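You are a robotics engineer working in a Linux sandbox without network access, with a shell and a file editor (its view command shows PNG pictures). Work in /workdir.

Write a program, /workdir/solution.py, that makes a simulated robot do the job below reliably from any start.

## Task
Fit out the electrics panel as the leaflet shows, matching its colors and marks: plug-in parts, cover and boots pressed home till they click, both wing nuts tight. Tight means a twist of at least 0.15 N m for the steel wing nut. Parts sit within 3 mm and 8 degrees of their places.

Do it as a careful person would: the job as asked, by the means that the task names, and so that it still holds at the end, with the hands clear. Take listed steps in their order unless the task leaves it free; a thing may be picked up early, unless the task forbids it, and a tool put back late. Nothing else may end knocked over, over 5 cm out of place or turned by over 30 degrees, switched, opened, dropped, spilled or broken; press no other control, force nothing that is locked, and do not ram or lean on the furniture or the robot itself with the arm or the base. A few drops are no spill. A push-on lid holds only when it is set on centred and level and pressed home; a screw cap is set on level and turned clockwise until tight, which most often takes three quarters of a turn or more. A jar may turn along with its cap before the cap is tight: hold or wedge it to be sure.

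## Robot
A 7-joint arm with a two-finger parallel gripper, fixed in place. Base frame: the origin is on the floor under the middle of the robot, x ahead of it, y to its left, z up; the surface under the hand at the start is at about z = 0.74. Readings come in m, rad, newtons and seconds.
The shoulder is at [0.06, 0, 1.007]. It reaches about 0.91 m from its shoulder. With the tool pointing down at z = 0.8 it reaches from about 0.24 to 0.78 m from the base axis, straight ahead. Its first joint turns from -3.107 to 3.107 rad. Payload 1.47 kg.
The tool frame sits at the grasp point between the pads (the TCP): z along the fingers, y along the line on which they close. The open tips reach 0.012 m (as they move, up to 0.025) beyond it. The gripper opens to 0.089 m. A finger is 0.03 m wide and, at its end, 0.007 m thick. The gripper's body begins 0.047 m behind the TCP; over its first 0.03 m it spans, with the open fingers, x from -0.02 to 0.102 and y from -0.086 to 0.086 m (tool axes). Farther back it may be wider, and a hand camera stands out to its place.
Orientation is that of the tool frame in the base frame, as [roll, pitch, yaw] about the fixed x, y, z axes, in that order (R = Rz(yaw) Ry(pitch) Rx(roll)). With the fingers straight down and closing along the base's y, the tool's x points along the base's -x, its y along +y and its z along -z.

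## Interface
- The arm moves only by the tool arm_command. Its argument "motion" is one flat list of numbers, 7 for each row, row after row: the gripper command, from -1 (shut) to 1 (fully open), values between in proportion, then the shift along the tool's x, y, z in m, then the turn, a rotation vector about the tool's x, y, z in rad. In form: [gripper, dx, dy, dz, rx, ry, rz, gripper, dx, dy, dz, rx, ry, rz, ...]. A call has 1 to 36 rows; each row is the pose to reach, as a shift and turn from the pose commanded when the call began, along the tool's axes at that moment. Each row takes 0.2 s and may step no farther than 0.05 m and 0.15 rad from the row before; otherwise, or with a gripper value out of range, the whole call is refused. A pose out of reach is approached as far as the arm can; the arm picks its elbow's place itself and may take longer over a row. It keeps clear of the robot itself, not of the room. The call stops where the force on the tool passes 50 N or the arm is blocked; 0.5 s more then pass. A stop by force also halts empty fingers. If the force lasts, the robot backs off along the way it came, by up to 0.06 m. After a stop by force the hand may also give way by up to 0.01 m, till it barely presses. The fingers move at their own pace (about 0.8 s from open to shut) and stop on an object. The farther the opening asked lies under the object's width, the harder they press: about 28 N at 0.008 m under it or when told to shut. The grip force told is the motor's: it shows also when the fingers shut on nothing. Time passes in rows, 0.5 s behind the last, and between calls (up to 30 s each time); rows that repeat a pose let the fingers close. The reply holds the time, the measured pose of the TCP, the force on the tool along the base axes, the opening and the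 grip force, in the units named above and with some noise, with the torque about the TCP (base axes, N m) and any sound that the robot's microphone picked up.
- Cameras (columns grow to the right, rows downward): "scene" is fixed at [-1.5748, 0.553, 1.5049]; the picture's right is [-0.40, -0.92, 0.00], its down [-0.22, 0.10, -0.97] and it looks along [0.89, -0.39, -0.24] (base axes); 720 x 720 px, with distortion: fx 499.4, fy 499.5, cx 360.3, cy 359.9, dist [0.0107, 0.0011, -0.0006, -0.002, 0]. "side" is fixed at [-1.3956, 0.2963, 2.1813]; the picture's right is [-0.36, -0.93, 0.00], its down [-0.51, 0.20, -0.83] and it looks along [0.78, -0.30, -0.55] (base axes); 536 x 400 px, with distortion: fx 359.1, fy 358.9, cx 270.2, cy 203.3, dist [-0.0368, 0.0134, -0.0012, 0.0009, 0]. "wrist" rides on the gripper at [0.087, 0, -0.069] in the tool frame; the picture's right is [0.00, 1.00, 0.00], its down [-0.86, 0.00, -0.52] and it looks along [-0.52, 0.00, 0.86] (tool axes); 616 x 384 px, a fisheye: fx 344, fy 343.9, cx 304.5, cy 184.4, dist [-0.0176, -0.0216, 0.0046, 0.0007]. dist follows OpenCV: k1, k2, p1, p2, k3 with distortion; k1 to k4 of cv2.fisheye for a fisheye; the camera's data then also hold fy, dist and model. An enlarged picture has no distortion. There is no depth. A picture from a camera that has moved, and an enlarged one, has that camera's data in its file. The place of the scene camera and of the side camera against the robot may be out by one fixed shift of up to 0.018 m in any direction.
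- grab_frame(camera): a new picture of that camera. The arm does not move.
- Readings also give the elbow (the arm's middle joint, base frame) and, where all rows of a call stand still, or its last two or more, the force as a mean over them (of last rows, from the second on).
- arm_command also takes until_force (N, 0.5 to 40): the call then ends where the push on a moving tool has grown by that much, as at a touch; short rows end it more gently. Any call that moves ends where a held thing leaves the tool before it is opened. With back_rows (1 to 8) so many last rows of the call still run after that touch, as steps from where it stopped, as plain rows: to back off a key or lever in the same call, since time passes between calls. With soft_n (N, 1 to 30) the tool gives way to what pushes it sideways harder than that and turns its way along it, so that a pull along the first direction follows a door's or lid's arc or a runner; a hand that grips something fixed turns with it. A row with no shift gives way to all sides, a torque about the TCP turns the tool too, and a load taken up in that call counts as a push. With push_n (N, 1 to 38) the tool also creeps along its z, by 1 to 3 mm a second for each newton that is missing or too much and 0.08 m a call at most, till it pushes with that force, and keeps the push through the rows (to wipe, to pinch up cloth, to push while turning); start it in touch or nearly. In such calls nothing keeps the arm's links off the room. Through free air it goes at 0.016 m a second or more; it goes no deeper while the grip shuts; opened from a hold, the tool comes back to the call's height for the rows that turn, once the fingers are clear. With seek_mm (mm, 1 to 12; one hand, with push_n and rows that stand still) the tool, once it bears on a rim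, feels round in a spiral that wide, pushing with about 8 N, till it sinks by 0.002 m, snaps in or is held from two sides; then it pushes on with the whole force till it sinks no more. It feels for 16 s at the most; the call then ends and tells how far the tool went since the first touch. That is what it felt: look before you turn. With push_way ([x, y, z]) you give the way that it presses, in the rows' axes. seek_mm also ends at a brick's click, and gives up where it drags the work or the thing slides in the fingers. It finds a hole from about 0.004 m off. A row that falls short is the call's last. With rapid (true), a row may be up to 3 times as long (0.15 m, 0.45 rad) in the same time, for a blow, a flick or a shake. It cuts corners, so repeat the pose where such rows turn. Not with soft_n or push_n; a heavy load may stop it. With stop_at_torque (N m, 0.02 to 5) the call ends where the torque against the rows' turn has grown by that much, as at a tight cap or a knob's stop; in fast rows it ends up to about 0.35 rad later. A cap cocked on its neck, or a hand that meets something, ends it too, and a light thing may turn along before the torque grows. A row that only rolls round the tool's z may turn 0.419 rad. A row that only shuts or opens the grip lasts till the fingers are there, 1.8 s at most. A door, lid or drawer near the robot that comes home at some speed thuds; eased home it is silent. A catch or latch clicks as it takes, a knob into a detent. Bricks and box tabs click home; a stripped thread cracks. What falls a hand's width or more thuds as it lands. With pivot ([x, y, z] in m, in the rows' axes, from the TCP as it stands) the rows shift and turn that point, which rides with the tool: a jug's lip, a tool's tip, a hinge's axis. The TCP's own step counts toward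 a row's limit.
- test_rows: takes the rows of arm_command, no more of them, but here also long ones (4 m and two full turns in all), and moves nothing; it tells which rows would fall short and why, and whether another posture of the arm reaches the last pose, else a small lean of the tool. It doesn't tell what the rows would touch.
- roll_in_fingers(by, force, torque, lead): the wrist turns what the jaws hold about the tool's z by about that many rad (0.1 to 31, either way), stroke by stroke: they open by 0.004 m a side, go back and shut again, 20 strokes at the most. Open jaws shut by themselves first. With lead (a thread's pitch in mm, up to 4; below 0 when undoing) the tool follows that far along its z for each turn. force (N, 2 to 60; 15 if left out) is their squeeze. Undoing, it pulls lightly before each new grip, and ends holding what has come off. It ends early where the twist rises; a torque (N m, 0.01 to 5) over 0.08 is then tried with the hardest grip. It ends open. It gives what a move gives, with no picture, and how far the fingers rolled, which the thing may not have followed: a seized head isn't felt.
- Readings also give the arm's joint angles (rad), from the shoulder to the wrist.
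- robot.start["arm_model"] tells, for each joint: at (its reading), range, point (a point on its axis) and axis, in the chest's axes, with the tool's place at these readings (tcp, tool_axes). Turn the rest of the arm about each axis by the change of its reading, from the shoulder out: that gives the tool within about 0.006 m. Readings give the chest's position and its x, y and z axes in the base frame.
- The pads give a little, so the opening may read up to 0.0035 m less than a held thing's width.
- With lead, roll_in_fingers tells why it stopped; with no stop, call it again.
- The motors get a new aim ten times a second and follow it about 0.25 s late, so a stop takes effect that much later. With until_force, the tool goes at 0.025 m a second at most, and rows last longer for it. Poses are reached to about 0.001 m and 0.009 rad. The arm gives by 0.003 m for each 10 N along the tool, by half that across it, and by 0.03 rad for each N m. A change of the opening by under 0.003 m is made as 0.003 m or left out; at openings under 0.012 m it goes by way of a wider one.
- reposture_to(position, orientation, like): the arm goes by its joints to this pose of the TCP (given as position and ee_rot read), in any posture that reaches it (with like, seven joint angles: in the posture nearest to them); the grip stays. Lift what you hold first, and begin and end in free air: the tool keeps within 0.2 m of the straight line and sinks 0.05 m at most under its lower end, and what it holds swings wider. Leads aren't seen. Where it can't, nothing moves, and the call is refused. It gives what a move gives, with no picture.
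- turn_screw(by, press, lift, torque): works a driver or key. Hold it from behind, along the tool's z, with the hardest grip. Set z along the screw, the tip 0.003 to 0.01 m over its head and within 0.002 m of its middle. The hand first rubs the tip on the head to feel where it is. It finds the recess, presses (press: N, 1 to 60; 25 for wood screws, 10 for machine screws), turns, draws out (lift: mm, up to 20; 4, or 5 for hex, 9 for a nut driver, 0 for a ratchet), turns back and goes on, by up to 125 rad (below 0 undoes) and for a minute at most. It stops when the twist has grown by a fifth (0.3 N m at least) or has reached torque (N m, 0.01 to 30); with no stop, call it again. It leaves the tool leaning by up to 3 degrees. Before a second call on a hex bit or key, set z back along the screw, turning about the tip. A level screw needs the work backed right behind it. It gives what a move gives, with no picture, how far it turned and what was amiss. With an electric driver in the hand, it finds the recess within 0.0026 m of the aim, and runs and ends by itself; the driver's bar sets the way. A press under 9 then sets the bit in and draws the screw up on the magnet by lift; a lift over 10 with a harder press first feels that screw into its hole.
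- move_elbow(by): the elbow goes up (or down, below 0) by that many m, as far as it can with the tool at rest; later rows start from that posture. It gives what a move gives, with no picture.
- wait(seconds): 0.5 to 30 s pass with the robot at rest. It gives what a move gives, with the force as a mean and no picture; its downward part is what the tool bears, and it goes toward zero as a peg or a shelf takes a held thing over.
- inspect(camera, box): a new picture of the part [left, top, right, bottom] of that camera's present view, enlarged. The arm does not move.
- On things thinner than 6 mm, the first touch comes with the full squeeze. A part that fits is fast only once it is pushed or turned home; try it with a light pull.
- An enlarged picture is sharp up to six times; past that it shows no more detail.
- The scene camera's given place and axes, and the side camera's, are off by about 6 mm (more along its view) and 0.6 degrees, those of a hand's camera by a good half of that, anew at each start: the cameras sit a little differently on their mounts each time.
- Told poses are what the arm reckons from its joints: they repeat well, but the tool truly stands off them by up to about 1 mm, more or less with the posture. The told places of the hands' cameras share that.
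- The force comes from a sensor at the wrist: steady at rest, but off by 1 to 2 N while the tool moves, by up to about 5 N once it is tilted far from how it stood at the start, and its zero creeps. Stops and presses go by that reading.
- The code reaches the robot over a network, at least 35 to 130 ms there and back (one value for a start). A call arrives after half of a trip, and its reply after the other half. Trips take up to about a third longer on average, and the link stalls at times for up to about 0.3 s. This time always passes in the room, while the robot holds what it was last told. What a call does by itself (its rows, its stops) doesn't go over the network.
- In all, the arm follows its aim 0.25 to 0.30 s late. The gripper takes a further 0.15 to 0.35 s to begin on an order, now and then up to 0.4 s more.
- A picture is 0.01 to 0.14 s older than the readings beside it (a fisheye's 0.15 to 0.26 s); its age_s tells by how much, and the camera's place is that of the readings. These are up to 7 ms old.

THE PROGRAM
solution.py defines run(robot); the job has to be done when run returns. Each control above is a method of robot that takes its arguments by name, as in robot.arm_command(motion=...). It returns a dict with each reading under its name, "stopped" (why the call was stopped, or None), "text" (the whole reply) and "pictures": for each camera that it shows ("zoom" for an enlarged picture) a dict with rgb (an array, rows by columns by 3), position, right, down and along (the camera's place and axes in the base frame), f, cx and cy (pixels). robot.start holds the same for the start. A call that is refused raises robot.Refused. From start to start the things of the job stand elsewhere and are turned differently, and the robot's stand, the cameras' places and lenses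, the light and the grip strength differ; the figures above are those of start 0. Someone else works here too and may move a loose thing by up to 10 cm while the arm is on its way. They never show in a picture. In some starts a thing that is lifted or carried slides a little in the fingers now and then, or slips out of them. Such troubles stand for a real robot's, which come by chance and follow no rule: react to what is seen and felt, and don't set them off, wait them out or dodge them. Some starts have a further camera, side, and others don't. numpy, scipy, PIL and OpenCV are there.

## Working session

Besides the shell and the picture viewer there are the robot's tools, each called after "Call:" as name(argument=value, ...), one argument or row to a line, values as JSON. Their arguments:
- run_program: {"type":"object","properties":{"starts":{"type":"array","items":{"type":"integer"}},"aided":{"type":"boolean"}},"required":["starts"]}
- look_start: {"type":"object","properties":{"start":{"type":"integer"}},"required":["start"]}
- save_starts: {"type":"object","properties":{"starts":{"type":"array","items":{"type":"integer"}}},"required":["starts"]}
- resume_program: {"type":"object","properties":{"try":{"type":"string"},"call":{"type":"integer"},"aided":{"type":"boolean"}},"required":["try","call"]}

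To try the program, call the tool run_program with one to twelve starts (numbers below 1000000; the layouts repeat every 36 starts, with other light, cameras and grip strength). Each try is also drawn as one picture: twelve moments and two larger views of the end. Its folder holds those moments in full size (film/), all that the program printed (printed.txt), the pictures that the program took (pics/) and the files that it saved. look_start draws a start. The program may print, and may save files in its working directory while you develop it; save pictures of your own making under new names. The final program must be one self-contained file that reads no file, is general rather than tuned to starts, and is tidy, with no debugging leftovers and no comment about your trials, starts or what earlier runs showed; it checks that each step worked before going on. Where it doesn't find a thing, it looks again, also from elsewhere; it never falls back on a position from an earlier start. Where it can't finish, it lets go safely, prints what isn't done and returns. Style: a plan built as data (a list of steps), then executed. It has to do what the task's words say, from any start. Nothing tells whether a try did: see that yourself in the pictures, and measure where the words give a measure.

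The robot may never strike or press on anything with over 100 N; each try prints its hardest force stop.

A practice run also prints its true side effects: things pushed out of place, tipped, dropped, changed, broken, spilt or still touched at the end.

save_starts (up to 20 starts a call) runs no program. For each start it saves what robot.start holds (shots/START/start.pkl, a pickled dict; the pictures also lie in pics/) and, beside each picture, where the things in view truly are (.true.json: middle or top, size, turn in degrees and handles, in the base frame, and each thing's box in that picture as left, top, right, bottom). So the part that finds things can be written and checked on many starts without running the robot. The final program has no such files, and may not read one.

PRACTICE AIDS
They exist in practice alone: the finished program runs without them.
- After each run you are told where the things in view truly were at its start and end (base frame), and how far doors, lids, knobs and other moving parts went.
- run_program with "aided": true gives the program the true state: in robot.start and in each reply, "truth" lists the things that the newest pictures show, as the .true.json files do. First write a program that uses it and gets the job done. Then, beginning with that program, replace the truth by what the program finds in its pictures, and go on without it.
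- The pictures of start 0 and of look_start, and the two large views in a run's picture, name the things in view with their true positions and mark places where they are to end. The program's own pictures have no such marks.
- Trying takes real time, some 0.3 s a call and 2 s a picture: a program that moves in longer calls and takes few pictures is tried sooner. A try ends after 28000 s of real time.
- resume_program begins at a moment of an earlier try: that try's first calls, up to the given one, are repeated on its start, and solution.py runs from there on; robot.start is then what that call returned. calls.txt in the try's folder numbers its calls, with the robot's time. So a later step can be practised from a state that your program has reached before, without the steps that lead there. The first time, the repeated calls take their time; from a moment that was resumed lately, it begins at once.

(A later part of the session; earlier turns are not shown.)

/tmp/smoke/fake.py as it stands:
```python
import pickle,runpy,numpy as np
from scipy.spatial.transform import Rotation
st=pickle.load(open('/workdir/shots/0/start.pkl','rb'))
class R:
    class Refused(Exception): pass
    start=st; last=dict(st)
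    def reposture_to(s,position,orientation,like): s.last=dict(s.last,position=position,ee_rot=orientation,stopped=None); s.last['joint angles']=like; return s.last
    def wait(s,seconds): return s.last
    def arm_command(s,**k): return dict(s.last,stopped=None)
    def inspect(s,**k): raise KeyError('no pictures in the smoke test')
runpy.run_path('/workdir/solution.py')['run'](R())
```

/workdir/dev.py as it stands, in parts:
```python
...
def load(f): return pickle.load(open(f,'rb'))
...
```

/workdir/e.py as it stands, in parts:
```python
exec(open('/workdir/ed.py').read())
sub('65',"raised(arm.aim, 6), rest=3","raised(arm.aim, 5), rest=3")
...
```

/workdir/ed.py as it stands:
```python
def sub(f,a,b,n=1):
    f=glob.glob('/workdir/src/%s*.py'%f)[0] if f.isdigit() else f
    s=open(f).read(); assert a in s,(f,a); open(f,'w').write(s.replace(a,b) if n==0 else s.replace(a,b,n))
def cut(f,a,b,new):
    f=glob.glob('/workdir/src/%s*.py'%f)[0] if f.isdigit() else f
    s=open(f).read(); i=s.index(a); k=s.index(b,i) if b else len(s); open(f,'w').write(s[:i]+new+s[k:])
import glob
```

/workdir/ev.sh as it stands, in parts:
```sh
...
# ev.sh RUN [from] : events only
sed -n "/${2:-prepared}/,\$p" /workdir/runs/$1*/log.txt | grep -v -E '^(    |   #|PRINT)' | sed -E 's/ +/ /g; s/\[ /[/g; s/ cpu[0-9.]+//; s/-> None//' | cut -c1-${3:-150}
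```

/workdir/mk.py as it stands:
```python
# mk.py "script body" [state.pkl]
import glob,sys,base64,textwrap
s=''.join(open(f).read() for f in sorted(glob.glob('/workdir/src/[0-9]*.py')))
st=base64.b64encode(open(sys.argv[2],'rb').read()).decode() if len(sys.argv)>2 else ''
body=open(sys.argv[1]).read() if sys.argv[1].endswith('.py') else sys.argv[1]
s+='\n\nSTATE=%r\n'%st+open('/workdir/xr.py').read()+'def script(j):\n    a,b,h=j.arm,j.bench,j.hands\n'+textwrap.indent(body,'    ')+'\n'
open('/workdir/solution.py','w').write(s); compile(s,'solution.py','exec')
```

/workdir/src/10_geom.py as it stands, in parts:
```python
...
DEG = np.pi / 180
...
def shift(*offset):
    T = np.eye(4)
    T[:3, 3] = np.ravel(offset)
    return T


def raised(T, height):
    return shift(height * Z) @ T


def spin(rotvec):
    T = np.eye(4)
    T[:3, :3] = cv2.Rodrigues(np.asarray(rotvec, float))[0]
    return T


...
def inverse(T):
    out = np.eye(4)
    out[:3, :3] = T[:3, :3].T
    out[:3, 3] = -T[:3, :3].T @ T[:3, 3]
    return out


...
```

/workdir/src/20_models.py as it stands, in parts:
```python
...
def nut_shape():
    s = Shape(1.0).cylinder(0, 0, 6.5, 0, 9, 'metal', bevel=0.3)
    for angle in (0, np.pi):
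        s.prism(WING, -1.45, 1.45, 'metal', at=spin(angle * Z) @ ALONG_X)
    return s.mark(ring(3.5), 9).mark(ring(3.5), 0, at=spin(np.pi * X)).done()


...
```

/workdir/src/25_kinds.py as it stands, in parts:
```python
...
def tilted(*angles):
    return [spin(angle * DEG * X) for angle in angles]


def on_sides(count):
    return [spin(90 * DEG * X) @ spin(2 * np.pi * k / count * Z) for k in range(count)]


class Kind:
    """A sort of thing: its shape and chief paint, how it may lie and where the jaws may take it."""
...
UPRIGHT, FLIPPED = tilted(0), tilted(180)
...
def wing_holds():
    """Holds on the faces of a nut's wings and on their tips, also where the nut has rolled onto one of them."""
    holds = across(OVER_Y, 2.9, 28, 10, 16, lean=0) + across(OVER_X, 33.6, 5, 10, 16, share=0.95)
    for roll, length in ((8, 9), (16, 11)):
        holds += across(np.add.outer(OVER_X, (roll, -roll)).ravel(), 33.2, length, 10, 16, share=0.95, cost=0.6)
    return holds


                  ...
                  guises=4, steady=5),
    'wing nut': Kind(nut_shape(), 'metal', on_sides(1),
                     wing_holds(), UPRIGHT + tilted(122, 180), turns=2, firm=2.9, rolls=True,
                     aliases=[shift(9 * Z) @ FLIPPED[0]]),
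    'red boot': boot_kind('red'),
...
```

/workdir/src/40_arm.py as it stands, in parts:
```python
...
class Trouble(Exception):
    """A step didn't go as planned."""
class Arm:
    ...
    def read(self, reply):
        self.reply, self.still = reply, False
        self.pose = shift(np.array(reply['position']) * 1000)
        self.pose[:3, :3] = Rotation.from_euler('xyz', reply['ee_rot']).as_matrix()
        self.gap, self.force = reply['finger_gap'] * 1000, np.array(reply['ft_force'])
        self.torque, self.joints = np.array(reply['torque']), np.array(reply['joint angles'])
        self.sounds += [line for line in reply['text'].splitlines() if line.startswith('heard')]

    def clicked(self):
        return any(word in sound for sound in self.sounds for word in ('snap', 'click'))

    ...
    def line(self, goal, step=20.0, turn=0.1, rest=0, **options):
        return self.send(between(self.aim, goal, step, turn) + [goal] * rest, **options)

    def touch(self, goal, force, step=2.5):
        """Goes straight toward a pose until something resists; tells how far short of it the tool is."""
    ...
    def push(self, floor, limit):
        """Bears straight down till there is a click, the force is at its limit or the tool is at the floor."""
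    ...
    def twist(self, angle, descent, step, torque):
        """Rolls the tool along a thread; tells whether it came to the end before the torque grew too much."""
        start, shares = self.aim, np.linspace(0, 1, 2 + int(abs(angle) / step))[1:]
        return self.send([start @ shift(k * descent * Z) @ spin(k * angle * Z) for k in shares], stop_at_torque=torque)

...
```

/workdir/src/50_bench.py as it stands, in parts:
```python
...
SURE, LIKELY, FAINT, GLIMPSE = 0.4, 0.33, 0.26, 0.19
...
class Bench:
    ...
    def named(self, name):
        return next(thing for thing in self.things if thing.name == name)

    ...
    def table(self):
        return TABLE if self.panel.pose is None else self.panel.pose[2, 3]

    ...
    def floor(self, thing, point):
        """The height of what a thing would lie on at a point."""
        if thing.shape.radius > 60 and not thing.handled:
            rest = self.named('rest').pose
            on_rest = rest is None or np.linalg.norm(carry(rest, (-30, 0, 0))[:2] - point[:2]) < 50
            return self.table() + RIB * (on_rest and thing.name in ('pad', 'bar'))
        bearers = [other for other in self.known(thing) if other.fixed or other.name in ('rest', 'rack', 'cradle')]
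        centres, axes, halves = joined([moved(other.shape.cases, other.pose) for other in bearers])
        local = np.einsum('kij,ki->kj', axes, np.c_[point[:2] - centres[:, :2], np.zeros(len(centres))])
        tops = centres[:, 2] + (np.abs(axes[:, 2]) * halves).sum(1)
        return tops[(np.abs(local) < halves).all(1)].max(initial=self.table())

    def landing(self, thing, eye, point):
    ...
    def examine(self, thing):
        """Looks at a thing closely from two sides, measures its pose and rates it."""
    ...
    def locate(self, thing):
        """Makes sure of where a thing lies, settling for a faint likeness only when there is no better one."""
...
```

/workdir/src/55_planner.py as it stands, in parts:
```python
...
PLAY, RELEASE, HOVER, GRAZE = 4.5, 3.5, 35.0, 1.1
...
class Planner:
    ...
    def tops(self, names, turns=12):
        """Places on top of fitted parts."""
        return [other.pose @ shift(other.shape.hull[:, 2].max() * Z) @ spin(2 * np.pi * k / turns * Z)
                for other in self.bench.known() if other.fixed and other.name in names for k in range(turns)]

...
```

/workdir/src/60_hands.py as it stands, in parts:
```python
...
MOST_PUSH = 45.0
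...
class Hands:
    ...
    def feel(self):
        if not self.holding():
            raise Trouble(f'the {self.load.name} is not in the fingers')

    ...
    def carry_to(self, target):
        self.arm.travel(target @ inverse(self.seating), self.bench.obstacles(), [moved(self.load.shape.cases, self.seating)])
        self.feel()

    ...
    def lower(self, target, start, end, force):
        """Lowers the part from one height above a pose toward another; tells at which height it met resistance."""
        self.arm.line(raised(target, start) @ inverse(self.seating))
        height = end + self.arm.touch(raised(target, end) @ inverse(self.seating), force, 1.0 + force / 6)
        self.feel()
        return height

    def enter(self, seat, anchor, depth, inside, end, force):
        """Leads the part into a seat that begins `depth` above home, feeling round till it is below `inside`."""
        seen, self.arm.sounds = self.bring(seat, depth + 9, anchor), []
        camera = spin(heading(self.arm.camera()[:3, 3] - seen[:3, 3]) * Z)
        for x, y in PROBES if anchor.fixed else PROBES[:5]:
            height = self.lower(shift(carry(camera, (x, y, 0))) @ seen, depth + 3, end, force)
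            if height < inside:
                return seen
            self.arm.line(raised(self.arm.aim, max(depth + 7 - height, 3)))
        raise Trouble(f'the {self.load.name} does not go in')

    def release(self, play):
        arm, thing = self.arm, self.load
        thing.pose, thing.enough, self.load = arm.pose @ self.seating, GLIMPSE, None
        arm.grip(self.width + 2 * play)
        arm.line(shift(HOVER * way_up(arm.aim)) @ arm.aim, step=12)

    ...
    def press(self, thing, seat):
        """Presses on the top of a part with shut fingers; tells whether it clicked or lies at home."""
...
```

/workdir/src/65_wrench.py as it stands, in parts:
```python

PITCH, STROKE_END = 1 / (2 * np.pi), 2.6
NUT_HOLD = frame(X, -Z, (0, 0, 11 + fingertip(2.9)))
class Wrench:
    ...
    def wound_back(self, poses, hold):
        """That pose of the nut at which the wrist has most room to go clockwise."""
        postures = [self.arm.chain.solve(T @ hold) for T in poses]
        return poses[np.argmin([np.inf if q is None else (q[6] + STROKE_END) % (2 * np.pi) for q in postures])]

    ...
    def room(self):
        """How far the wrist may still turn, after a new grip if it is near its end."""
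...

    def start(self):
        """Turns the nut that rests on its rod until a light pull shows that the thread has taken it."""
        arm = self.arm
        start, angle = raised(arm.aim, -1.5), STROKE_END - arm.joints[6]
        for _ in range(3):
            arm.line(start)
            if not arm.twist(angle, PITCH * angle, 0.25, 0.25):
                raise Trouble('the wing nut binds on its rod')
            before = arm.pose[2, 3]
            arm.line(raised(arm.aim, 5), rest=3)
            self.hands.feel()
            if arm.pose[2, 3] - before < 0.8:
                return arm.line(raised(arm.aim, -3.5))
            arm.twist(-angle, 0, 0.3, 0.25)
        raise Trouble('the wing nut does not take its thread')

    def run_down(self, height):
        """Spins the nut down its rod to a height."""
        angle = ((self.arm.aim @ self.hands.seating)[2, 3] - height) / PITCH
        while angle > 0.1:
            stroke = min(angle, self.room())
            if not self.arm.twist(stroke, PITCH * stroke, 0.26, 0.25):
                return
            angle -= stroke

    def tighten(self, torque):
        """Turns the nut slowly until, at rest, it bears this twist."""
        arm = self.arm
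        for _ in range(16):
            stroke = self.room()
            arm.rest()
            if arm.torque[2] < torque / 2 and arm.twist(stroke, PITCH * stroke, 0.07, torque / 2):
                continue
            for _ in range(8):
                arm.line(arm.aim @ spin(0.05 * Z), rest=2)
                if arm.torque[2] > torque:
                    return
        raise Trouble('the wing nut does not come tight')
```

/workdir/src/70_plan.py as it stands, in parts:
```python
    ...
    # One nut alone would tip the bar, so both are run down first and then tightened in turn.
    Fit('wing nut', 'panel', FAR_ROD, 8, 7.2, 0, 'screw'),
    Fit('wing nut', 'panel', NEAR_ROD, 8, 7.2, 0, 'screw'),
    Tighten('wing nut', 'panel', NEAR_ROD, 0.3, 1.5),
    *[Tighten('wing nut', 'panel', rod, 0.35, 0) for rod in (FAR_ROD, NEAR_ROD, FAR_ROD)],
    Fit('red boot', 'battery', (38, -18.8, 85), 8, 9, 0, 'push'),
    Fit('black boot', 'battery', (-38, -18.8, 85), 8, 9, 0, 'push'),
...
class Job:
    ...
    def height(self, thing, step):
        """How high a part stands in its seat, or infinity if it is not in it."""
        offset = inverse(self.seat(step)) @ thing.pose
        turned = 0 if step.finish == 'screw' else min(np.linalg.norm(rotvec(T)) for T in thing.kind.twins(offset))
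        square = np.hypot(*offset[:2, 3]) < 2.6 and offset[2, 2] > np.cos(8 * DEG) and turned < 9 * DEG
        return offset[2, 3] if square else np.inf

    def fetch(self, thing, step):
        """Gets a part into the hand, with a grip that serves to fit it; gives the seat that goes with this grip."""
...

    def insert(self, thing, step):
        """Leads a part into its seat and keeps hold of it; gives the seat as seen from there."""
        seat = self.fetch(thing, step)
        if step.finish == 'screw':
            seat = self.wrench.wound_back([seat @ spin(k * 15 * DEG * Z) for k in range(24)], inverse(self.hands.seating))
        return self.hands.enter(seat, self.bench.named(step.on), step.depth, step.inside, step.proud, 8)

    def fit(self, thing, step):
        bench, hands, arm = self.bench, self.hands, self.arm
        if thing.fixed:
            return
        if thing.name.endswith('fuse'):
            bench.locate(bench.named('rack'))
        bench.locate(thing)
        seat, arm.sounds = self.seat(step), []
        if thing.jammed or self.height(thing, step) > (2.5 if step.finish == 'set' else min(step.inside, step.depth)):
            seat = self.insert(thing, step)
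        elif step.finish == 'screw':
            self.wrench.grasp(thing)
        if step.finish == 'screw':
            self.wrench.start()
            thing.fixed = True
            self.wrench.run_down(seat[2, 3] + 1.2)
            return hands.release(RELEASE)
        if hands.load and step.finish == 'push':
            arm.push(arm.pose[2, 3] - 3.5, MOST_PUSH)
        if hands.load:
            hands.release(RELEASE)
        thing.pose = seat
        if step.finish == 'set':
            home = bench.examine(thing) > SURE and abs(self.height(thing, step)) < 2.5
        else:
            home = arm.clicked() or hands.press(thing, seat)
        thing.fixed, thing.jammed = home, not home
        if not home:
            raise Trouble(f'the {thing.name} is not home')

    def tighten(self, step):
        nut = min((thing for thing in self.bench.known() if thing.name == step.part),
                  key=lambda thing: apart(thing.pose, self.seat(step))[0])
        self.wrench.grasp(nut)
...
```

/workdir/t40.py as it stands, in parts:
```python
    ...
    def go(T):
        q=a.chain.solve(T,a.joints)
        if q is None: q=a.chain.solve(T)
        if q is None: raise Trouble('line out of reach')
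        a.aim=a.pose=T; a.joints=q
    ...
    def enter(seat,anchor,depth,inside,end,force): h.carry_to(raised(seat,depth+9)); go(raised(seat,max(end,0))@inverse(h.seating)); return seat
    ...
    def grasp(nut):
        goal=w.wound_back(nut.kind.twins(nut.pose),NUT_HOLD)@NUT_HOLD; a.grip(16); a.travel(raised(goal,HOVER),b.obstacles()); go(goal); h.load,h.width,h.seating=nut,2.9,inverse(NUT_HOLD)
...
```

```bash
cd /workdir; sed -n '/after step 16/,/nowhere/p' runs/050_start119/log.txt | sed -E 's/ +/ /g; s/\[ /[/g; s/ cpu[0-9.]+//' | cut -c1-170 | grep -n -A48 'bring() -> p\[-' | tail -75
```

```text
17:bring() -> p[-5.5 12. 51. ] r[0. -0. -180.] in-hand change p[-0.2 -0. -0.1] r[-0. 0. 0.] TRUE[0.1 -0.3 -0.8] tilt1
18- #1334 t1919 arm1 p[-5.9 -11.2 70.1] F[0.2 0.2 0.7] M[-0.17 -0.05 0.09] g34.0 
19- #1335 t1921 arm6 {'until_force': 3} p[-5.2 -11.4 64.8] F[0.1 0.1 1.2] M[-0.14 -0.05 0.07] g34.0 stopped in row 6: FORCE 
20-lower() -> 0.54
21- #1336 t1922 arm2 p[-5.2 -11.4 64.8] F[0.1 0.1 0.6] M[-0.14 -0.04 0.07] g42.3 
22- #1337 t1924 arm3 p[-5.7 -11.3 99.1] F[0. 0.3 0.4] M[-0.14 -0.03 0.08] g42.8 
23- #1338 t1925 arm2 p[-4.9 -11. 129.4] F[0.1 0.4 0.6] M[-0.16 -0.05 0.09] g42.3 
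24- #1339 t1928 rep p[9.3 7.9 193.9] F[-0.5 0.3 0. ] M[-0.02 -0.04 0.03] g42.8 
25- #1342 t1932 rep p[-5.2 26.6 193.3] F[-0.4 0.8 0.4] M[-0.06 0. -0.01] g42.3 
26-examine(wing nut) -> 0.53 p[-5.5 11.7 51. ] r[-0.2 0. -176.9] TRUE[0.1 0.4 0.5] tilt0
27-next_move(wing nut) -> move 0.4 w3 -> L0 p[-70. 95. 103.] r[0. 0. 180.]
28- #1345 t1936 arm2 p[-5.1 26.3 193.8] F[-0.4 0.5 0.4] M[-0.02 -0.02 0. ] g11.6 
29- #1346 t1938 rep p[-5.5 11.1 119.7] F[-0.4 0.3 0.7] M[-0.03 -0.03 0. ] g11.6 
30- #1349 t1940 arm1 p[-3.9 11.8 111.7] F[-0.4 0.5 0.7] M[-0.05 -0.03 0.01] g11.6 
31- #1350 t1942 arm6 {'until_force': 6} p[-4.8 11.6 85.2] F[-0.2 0.4 0.6] M[-0.05 0. 0.01] g11.6 
32- #1351 t1944 arm2 p[-4.8 11.6 85.1] F[-0.2 0.3 0.7] M[-0.02 0. 0.01] g2.7 
33- #1352 t1945 arm3 p[-5. 11.6 120.4] F[-0.4 0.4 0.1] M[-0.05 -0.02 0. ] g2.7 
34-take(wing nut) -> None pick L0
35- #1353 t1946 arm3 p[-5.6 11. 180.1] F[-0.3 0.4 0.2] M[-0.04 -0.01 0.01] g2.7 
36- #1354 t1950 rep p[-69.6 94.6 180. ] F[-0.5 0.5 0.5] M[-0.06 -0.03 0.01] g2.7 
37- #1355 t1950 arm1 p[-69.3 94.3 154.6] F[-0.3 0.6 0.6] M[-0.07 -0.01 0.01] g2.7 
38:bring() -> p[-69.9 95.1 103. ] r[0. 0. -44.9] in-hand change p[0. 0. 0.] r[0. 0. 0.] TRUE[1.6 -0.3 -1.5] tilt1
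39- #1359 t1954 arm1 p[-70.1 95.4 148.3] F[-0.3 0.7 0.6] M[-0.08 -0.01 0.02] g2.7 
40- #1360 t1955 arm5 {'until_force': 8} p[-69.6 95.6 145.6] F[-2.5 0.9 1.2] M[-0.01 0.08 0.02] g2.7 stopped in row 4: FORCE 
41-lower() -> 8.54
42- #1361 t1956 arm1 p[-69.4 94.3 151.7] F[-0.4 0.7 0.4] M[-0.08 -0.01 0.01] g2.7 
43- #1362 t1957 arm1 p[-70.7 96.3 148. ] F[-0.2 0.5 0.6] M[-0.05 0.01 0.01] g2.7 
44- #1363 t1959 arm5 {'until_force': 8} p[-70. 95.8 145.8] F[-0.5 0.6 1.4] M[-0.07 0.02 0.01] g2.7 stopped in row 5: FORCE 
45-lower() -> 8.74
46- #1364 t1959 arm1 p[-70.4 95.3 152.1] F[0. 0.7 0.4] M[-0.08 0.03 0.01] g2.7 
47- #1365 t1960 arm1 p[-68.3 93.9 147.7] F[-0.4 0.7 0.4] M[-0.08 -0.02 0.01] g2.7 
48- #1366 t1962 arm5 {'until_force': 8} p[-68.8 94. 147.2] F[-0.2 0.6 0.4] M[-0.07 0.01 0.02] g2.7 stopped in row 4: FORCE 
49-lower() -> 10.14
50- #1367 t1962 arm1 p[-69.2 93.6 152.1] F[-0.2 0.8 0.4] M[-0.09 0.02 0.01] g2.7 
51- #1368 t1963 arm1 p[-70.6 93.5 147.8] F[-0.2 0.8 0.5] M[-0.09 0.01 0.01] g2.7 
52- #1369 t1964 arm5 {'until_force': 8} p[-70.2 95.6 145.8] F[-0.3 3.1 0.4] M[0.02 0.03 -0.01] g2.7 stopped in row 3: FORCE 
53-lower() -> 8.74
54- #1370 t1966 arm1 p[-70.4 93.7 152.7] F[-0.2 1. 0.7] M[-0.12 -0.01 0. ] g2.7 
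55- #1371 t1966 arm1 p[-69.4 95.9 147.6] F[-1.1 -0.4 0.3] M[-0.1 0.03 0.02] g3.2 
56- #1372 t1967 arm5 {'until_force': 8} p[-70. 95.9 146.4] F[-2. -2.2 1.2] M[-0.11 0.11 0. ] g2.7 stopped in row 3: FORCE 
57-lower() -> 9.34
58- #1373 t1968 arm1 p[-65.6 95.5 155.3] F[0.5 1.2 2.4] M[-0.14 0.09 0.02] g2.7 
59- #1374 t1969 arm1 p[-71.2 97.1 149.6] F[-2.1 2.7 1.9] M[0.01 -0.18 0.03] g1.2 
60- #1375 t1970 arm5 {'until_force': 8} p[-71.9 96.2 150. ] F[-0.5 1.3 1.5] M[-0.09 0.01 0.01] g0.0 stopped in row 3: FORCE 
61-lower TROUBLE the wing nut is not in the fingers
62-PRINT trying again: the wing nut is not in the fingers
63- #1376 t1972 arm3 p[-73.1 95.2 184.4] F[-0.1 0.6 0.5] M[-0.07 0.02 0.01] g0.0 
64-recover() -> None
65- #1377 t1975 rep p[10.3 8. 193.5] F[-0.4 0.5 0.4] M[-0.05 -0.04 0.04] g0.0 
66- #1380 t1979 rep p[-4.4 26.8 193.4] F[-0.2 0.2 0.4] M[0.02 0.03 0. ] g0.0 
67-examine(wing nut) -> 0.17 p[-2.1 14.7 57.1] r[-0.2 0. -175.4] TRUE[-105.1 8.9 51.4] tilt0
68- #1383 t1986 rep p[-63.6 66.6 470.1] F[-0.1 0.8 0.6] M[-0.07 0.03 -0.01] g0.0 
69- #1386 t1990 rep p[-60. 122.3 470.6] F[-0.1 0.6 0.6] M[-0.08 0. 0. ] g0.0 
70-search(wing nut) -> [12]
71- #1389 t2006 rep p[-2.9 -88.4 192.7] F[-0.2 0.4 0.6] M[-0.03 -0.01 0.04] g0.0 
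72- #1392 t2009 rep p[-14.9 -67.5 193.2] F[-0.2 0.6 0.2] M[-0.05 0.01 -0.01] g0.0 
73-examine(wing nut) -> 0.15 p[-18.1 -84.4 62.4] r[-180. -0.1 78.4] TRUE[-164.1 90. 62.6] tilt0
74- #1395 t2018 rep p[-38.9 70.5 237.9] F[-0.2 0.7 0.8] M[-0.11 0.01 0. ] g0.0 
75- #1398 t2022 rep p[-21.3 64. 238.6] F[-0.1 0.7 0.6] M[-0.1 0.01 0.04] g0.0 
76-examine(wing nut) -> 0.17 p[-17. 79.9 100.8] r[90. 0.3 -86.9] TRUE[-42.6 -20.2 16.3] tilt0
77- #1401 t2029 rep p[4.1 -28. 191.7] F[-0.4 0.4 0.6] M[-0.01 -0.04 0.03] g0.0 
78- #1404 t2032 rep p[-3. -50.9 191.9] F[-0.2 0.5 0.4] M[-0.07 -0.03 0.03] g0.0 
79-examine(wing nut) -> 0.15 p[-13.6 -44.1 57.5] r[89.9 -8.9 134.1] TRUE[-138.8 50.1 59.3] tilt0
80- #1407 t2037 rep p[0.6 -18.4 410.2] F[-0.1 0.6 0.5] M[-0.07 0.03 0. ] g0.0 
81- #1410 t2042 rep p[10.9 36. 410.1] F[-0.2 0.6 0.6] M[-0.08 0. 0.01] g0.0 
82-search(wing nut) -> [11]
83- #1413 t2054 rep p[0.7 -73.2 191.9] F[-0.4 0.4 0.1] M[-0.01 -0.03 0.02] g0.0 
84- #1416 t2058 rep p[-5.1 -96.1 191.4] F[-0.1 0.5 0.6] M[-0.08 -0.01 0.04] g0.0 
85-examine(wing nut) -> 0.23 p[-13.8 -86.7 53.3] r[89.9 2.2 126.5] TRUE[-170. 80.3 63.3] tilt0
86- #1419 t2062 rep p[-74.1 -115.5 148.5] F[-0.2 0.4 0.6] M[-0.02 -0.02 0.04] g0.0 
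```

```bash
cd /workdir; cat > /tmp/e1.py <<'EOF'
exec(open('/workdir/ed.py').read())
sub('60','''        height = end + self.arm.touch(raised(target, end) @ inverse(self.seating), force, 1.0 + force / 6)
        self.feel()''','''        height = end + self.arm.touch(raised(target, end) @ inverse(self.seating), force, 1.0 + force / 6)
        self.load.last = raised(target, min(height, start - 5))
        self.feel()''')
sub('60','''    def enter(self, seat, anchor, depth, inside, end, force):
        """Leads the part into a seat that begins `depth` above home, feeling round till it is below `inside`."""''','''    def enter(self, seat, anchor, depth, inside, end, force, taken=lambda: True):
        """Leads the part into a seat that begins `depth` above home, feeling round till it is below `inside` and taken."""''')
sub('60','if height < inside:','if height < inside and taken():')
sub('65','PITCH, STROKE_END = 1 / (2 * np.pi), 2.6','PITCH, THREAD, STROKE_END = 1 / (2 * np.pi), 5.0, 2.6')
cut('65','    def start(self):','    def tighten(self','''    def start(self):
        """Turns the nut that rests on its rod; tells whether a light pull shows that the thread has taken it."""
        arm = self.arm
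        start, angle = raised(arm.aim, -1.5), STROKE_END - arm.joints[6]
        for _ in range(2):
            arm.line(start)
            if not arm.twist(angle, PITCH * angle, 0.25, 0.25):
                raise Trouble('the wing nut binds on its rod')
            before = arm.pose[2, 3]
            arm.line(raised(arm.aim, 5), rest=3)
            self.hands.feel()
            if arm.pose[2, 3] - before < 0.8:
                arm.line(raised(arm.aim, -3.5))
                return True
            arm.twist(-angle, 0, 0.3, 0.25)
        return False

    def run_down(self, seat, spare):
        """Spins a nut that has just taken its thread down to a little above its seat."""
        arm, hands = self.arm, self.hands
        pose, angle = arm.aim @ hands.seating, (THREAD - spare) / PITCH
        hands.seating = inverse(arm.aim) @ raised(pose, seat[2, 3] + THREAD - pose[2, 3])
        while angle > 0.1:
            stroke = min(angle, self.room())
            if not arm.twist(stroke, PITCH * stroke, 0.26, 0.25):
                return
            angle -= stroke

''')
sub('70',"FAR_ROD, 8, 7.2, 0, 'screw')","FAR_ROD, 10, 9, 0, 'screw')")
sub('70',"NEAR_ROD, 8, 7.2, 0, 'screw')","NEAR_ROD, 10, 9, 0, 'screw')")
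sub('70',"85), 8, 9, 0, 'push')","85), 8, 7.5, 0, 'press')",0)
cut('70','    def insert(self','    def tighten(self','''    def insert(self, thing, step):
        """Leads a part into its seat and keeps hold of it; gives the seat as seen from there."""
        seat, way_in = self.fetch(thing, step), (self.bench.named(step.on), step.depth, step.inside, step.proud, 8)
        if step.finish != 'screw':
            return self.hands.enter(seat, *way_in)
        seat = self.wrench.wound_back([seat @ spin(k * 15 * DEG * Z) for k in range(24)], inverse(self.hands.seating))
        return self.hands.enter(seat, *way_in, self.wrench.start)

    def resume(self, thing, step):
        """Goes on with a part that was found standing in its seat; gives that seat."""
        thing.enough = SURE
        if step.finish == 'screw':
            self.wrench.grasp(thing)
            thing.jammed = not self.wrench.start()
            if thing.jammed:
                raise Trouble('the wing nut does not take its thread')
        return self.seat(step)

    def fit(self, thing, step):
        bench, hands, arm = self.bench, self.hands, self.arm
        if thing.fixed:
            return
        if thing.name.endswith('fuse'):
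            bench.locate(bench.named('rack'))
        bench.locate(thing)
        arm.sounds = []
        seated = self.height(thing, step) < (2.5 if step.finish == 'set' else min(step.inside, step.depth))
        seat = self.resume(thing, step) if seated and not thing.jammed else self.insert(thing, step)
        if step.finish == 'screw':
            thing.fixed = True
            self.wrench.run_down(seat, 1.3)
            return hands.release(RELEASE)
        if hands.load and step.finish == 'push':
            arm.push(arm.pose[2, 3] - 3.5, MOST_PUSH)
        if hands.load:
            hands.release(RELEASE)
        thing.pose = seat
        if step.finish == 'set':
            home = bench.examine(thing) > SURE and abs(self.height(thing, step)) < 2.5
        else:
            home = arm.clicked() or hands.press(thing, seat)
        thing.fixed, thing.jammed = home, not home
        if not home:
            raise Trouble(f'the {thing.name} is not home')

''')
sub('50','''        tops = centres[:, 2] + (np.abs(axes[:, 2]) * halves).sum(1)
        return tops[(np.abs(local) < halves).all(1)].max(initial=self.table())''','''        tops = centres[:, 2] + (np.abs(axes[:, 2]) * halves).sum(1)
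        broad = (halves * (np.abs(axes[:, 2]) < 0.95)).max(1) > 4
        return tops[broad & (np.abs(local) < halves).all(1)].max(initial=self.table())''')
sub('25','''    'wing nut': Kind(nut_shape(), 'metal', on_sides(1),
                     wing_holds(), UPRIGHT + tilted(122, 180), turns=2, firm=2.9, rolls=True,
                     aliases=[shift(9 * Z) @ FLIPPED[0]]),''','''    'wing nut': Kind(nut_shape(), 'metal', on_sides(1), wing_holds(), UPRIGHT + tilted(122, 180),
                     turns=2, firm=2.9, rolls=True, aliases=[shift(9 * Z) @ FLIPPED[0]]),''')
EOF
python3 /tmp/e1.py; cat t54.py; sed -n 1,200p t40.py | head -90; sed -n 48,66p src/50_bench.py
```

```text
exec(open('t40.py').read().split("if __name__")[0])
_route=Arm.route
def route(self,goal,obstacles,load):
    try: return _route(self,goal,obstacles,load)
    except Trouble:
        import inspect
        fr=[f.function for f in inspect.stack()[1:5]]
        if 'face' in fr: raise
        chain=self.chain; hand=joined([hand_boxes(round(self.gap)), *load]); posture=chain.solve(goal)
        print('ROUTE FAIL',fr,'aim',show(self.aim),'goal',show(goal),'q',self.joints,posture,'load',len(load))
        if posture is not None:
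          for height in TABLE+np.array([0, 60, 90, 130, 180, 240, 320, 400]):
            (start, first), (end, last) = chain.above(self.aim, height, self.joints), chain.above(goal, height, posture)
            stops = chain.swing(first, last)
            way=[chain.forward(q) for a, b in zip([first] + stops, stops) for q in np.linspace(a, b, 2 + int(abs(b - a).max() / 0.07))]
            slants = [T for A, B in ((self.aim, start), (goal, end)) if np.linalg.norm((A - B)[:2, 3]) > 1 for T in between(A, B, 12, 1)]
            print(height-TABLE,start[:3,3]-self.aim[:3,3],end[:3,3]-goal[:3,3],all(chain.free(p) for _,p,_ in way),np.array([clearance(moved(hand, T), obstacles, horizon=13)[0] for T,_,_ in way]).round(),np.array([clearance(moved(hand, T), obstacles)[0] for T in slants]).round())
        raise
Arm.route=route
for n in sys.argv[1:]: rehearse(int(n))
# offline rehearsal of the whole plan: t40.py layouts...
exec(open('dev.py').read())
def desc(T): return 'L%d%s'%(round(np.arccos(np.clip(-T[2,2],-1,1))/DEG),'u' if T[2,0]>0.02 else 'd' if T[2,0]<-0.02 else '')+('R%d'%(np.arcsin(T[2,1])/DEG) if abs(T[2,1])>0.05 else '')
def ideal(j):
    a,b,h=j.arm,j.bench,j.hands; L=j.L=[]
    def go(T):
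        q=a.chain.solve(T,a.joints)
        if q is None: q=a.chain.solve(T)
        if q is None: raise Trouble('line out of reach')
        a.aim=a.pose=T; a.joints=q
    def rep(q,goal,depth=2): a.joints=q; a.aim=a.pose=a.chain.forward(q)[0]
    a.reposture=rep; a.line=lambda T,**k:go(T); a.confirm=lambda T:None
    def grip(o): a.opening=a.gap=o
    a.grip=grip; a.touch=lambda T,*x,**k:(go(T),3.0)[1]; a.push=lambda *x:True; a.clicked=lambda:False
    def examine(t):
        middle=t.middle(); lying=abs(t.pose[2,2])<0.7; side=heading(t.pose[:3,2] if lying else middle)
        for w in(side,side+100*DEG*np.sign(np.sin(heading(middle)-side)+1e-9)): b.face(middle,190+1.5*t.shape.radius,w,32*DEG)
        return 0.7
    b.examine=examine; b.locate=examine
    def take(t,m):
        goal=t.pose@m.hold; up=way_up(goal); a.grip(m.width+2*PLAY); a.travel(shift(HOVER*up)@goal,b.obstacles()); go(goal); a.grip(m.width); go(shift(HOVER*up)@goal)
        L.append('%.1f w%.0f %s>%s'%(m.cost,m.width,desc(goal),desc(m.spot.pose@m.hold))); j.cost=max(j.cost,m.cost)
        h.load,h.width,h.seating=t,m.width,inverse(m.hold); t.lose(); t.handled=True
    h.take=take; h.feel=lambda:None
    def lay(s): h.carry_to(raised(s.pose,14)); go(s.pose@inverse(h.seating)); h.release(PLAY)
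    def enter(seat,anchor,depth,inside,end,force): h.carry_to(raised(seat,depth+9)); go(raised(seat,max(end,0))@inverse(h.seating)); return seat
    h.lay,h.enter=lay,enter
    def nudge(t,n):
        a.grip(n.gap); a.travel(raised(n.hand,HOVER),b.obstacles()); go(n.hand); go(shift(n.way)@n.hand); go(raised(a.aim,HOVER)); L.append('NUDGE %s%s %s g%d %s'%(t.name,carry(inverse(b.panel.pose),t.middle()).round(),desc(n.hand),n.gap,(n.way@b.panel.pose[:3,:3]).round()[:2])); e=t.middle()+n.way; t.pose=frame(level(heading(t.pose[:3,0])),Z,np.r_[e[:2],b.floor(t,e)])@t.kind.rests[0]
    h.drag=nudge
    w=j.wrench; w.start=lambda:L.append('J7 %.1f'%a.joints[6]); w.run_down=lambda z:None; w.tighten=lambda t:None; a.twist=lambda *x:True
    def grasp(nut):
        goal=w.wound_back(nut.kind.twins(nut.pose),NUT_HOLD)@NUT_HOLD; a.grip(16); a.travel(raised(goal,HOVER),b.obstacles()); go(goal); h.load,h.width,h.seating=nut,2.9,inverse(NUT_HOLD)
    w.grasp=grasp; j.persist=lambda f,*x,**k:f(*x)
def rehearse(n,verbose=False):
    j=state('lay/%02d.pkl'%n); ideal(j); b=j.bench; P=inverse(b.panel.pose); t0=time.process_time(); out=[]
    for t in b.things[3:]:
        if t.pose is not None: t.pose=b.grounded(t)
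    for k,s in enumerate(PLAN):
        j.L.clear(); j.cost=0; part=getattr(s,'part','clear'); t=next((t for t in b.things if t.name==part and not t.fixed),None)
        if isinstance(s,Fit) and t.pose is None: t.pose,t.fixed=j.seat(s),True; continue
        p=t and t.pose
        try: j.do(s); bad=''
        except Trouble as e:
            bad='FAIL '+str(e)[:22]
            if t: t.pose,t.fixed=j.seat(s),True
            j.hands.load=None; j.arm.aim=j.arm.pose=hand_pose((450,100,1100),0); j.arm.joints=j.arm.chain.solve(j.arm.aim)
        hops=len([l for l in j.L if l[0]!='J'])
        if bad or verbose or j.cost>9 or hops>(3 if part.endswith(('fuse','nut','clear')) else 2) or any('NUDGE' in l for l in j.L):
            out.append('\n   %d %s %s r%.0f %s %s'%(k,part,'' if p is None else carry(P,p[:3,3]).round().astype(int),0 if p is None else np.hypot(p[0,3]-60,p[1,3]),' | '.join(j.L),bad))
    print('lay',n,'cpu%.0f'%(time.process_time()-t0),''.join(out),flush=True)
if __name__=='__main__':
    for n in sys.argv[1:]: rehearse(int(n.strip('v')),n.endswith('v'))
        """Boxes round the things, with some room to spare sideways: more for loose ones than for fitted ones."""
        things = self.known(*without)
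        centres, axes, halves = joined([moved(thing.shape.cases, thing.pose) for thing in things])
        spare = np.concatenate([[1.0 if thing.fixed else 2.0] * len(thing.shape.corners) for thing in things])
        return centres, axes, halves + spare[:, None] * (np.abs(axes[:, 2]) < 0.95)

    def view(self, points, margin):
        arm = self.arm
        picture = arm.picture(points, margin)
        return View(picture, arm.mount, [(hand_shape(round(arm.gap)), arm.pose)], self.tint)

    def face(self, point, distance, side, tilt):
        """Brings the camera to look at a point from one side, or from as near to that as the arm can."""
        obstacles = self.obstacles()
        tries = [(turn, tip) for turn in (0, 25, -25, 50, -50, 90, -90, 150) for tip in (0, -15, 15, -30, 30, -45, -60, -80)]
        for turn, tip in sorted(tries, key=lambda t: abs(t[0]) * (0.3 + np.sin(tilt)) + abs(t[1]) * 1.5):
            towards, slant = side + turn * DEG, tilt + tip * DEG
            T = hand_pose((0, 0, 0), towards, 20 * DEG - slant)
            T[:3, 3] = point + distance * (level(towards) * np.sin(slant) + Z * np.cos(slant)) - carry(T, LENS[:3, 3])
```

```bash
cd /workdir; cat > /tmp/e2.py <<'EOF'
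exec(open('/workdir/ed.py').read())
sub('70','''            thing.jammed = not self.wrench.start()
            if thing.jammed:
''','''            if not self.wrench.start():
''')
sub('t40.py',"def enter(seat,anchor,depth,inside,end,force): h.carry_to(raised(seat,depth+9)); go(raised(seat,max(end,0))@inverse(h.seating)); return seat","def enter(seat,anchor,depth,inside,end,force,taken=lambda:1): h.carry_to(raised(seat,depth+9)); go(raised(seat,max(end,0))@inverse(h.seating)); taken(); return seat")
sub('t40.py',"w.run_down=lambda z:None","w.run_down=lambda *z:None")
EOF
python3 /tmp/e2.py; python3 mk.py "whole(j)"; (python3 t54.py 21 24 > /tmp/r1.txt 2>&1 &) ; python3 t54.py 28 11 > /tmp/r2.txt 2>&1; sleep 20; cat /tmp/r1.txt /tmp/r2.txt | cut -c1-220; cd /tmp/smoke; rm -f log.txt; python3 fake.py; grep Error log.txt | sort | uniq -c
```

```text
lay 21 cpu36 
   0 clear  r0 0.1 w16 L0>L0 | NUDGE green fuse[-34. -94.   9.] L0 g42 [  0. -53.] | 1.1 w19 L0>L0 | 5.0 w19 L0>L0 | 5.2 w19 L0>L0 
lay 24 cpu51 
   0 clear  r0 3.3 w19 L0>L0 | NUDGE blue fuse[-33.   4.   9.] L20u g62 [-25.  43.] | 1.1 w19 L0>L0 
   3 relay [ 214 -230   14] r760 NUDGE relay[ 207. -229.   14.] L50u g0 [-16. -16.] | 0.6 w28 L10u>L10u | 2.6 w28 L70u>L20d 
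lay 28 cpu45 
   0 clear  r0 NUDGE beige fuse[-40.  49.   9.] L50u g88 [-16. -16.] | 2.8 w19 L0>L0 | NUDGE wing nut[-113.  140.    7.] L0 g62 [-27.  27.] 
   12 cover [  36 -412    0] r754 NUDGE cover[  36. -412.   11.] L20u g0 [-27.  27.] | 0.3 w34 L0>L0 
lay 11 cpu42 
   0 clear  r0 NUDGE blue fuse[ 21. -38.   9.] L0 g42 [  0. -98.] | 1.1 w19 L0>L0 | NUDGE wing nut[-114.  101.    7.] L0 g88 [-20.  11.] | 0.0 w34 L0>L0 
   12 cover [ 172 -130   -1] r782 NUDGE cover[ 172. -130.   11.] L35u g88 [-53.  -0.] | 1.0 w34 L10u>L10u 
      4     def inspect(s,**k): raise KeyError('no pictures in the smoke test')
      4 KeyError: 'no pictures in the smoke test'
```

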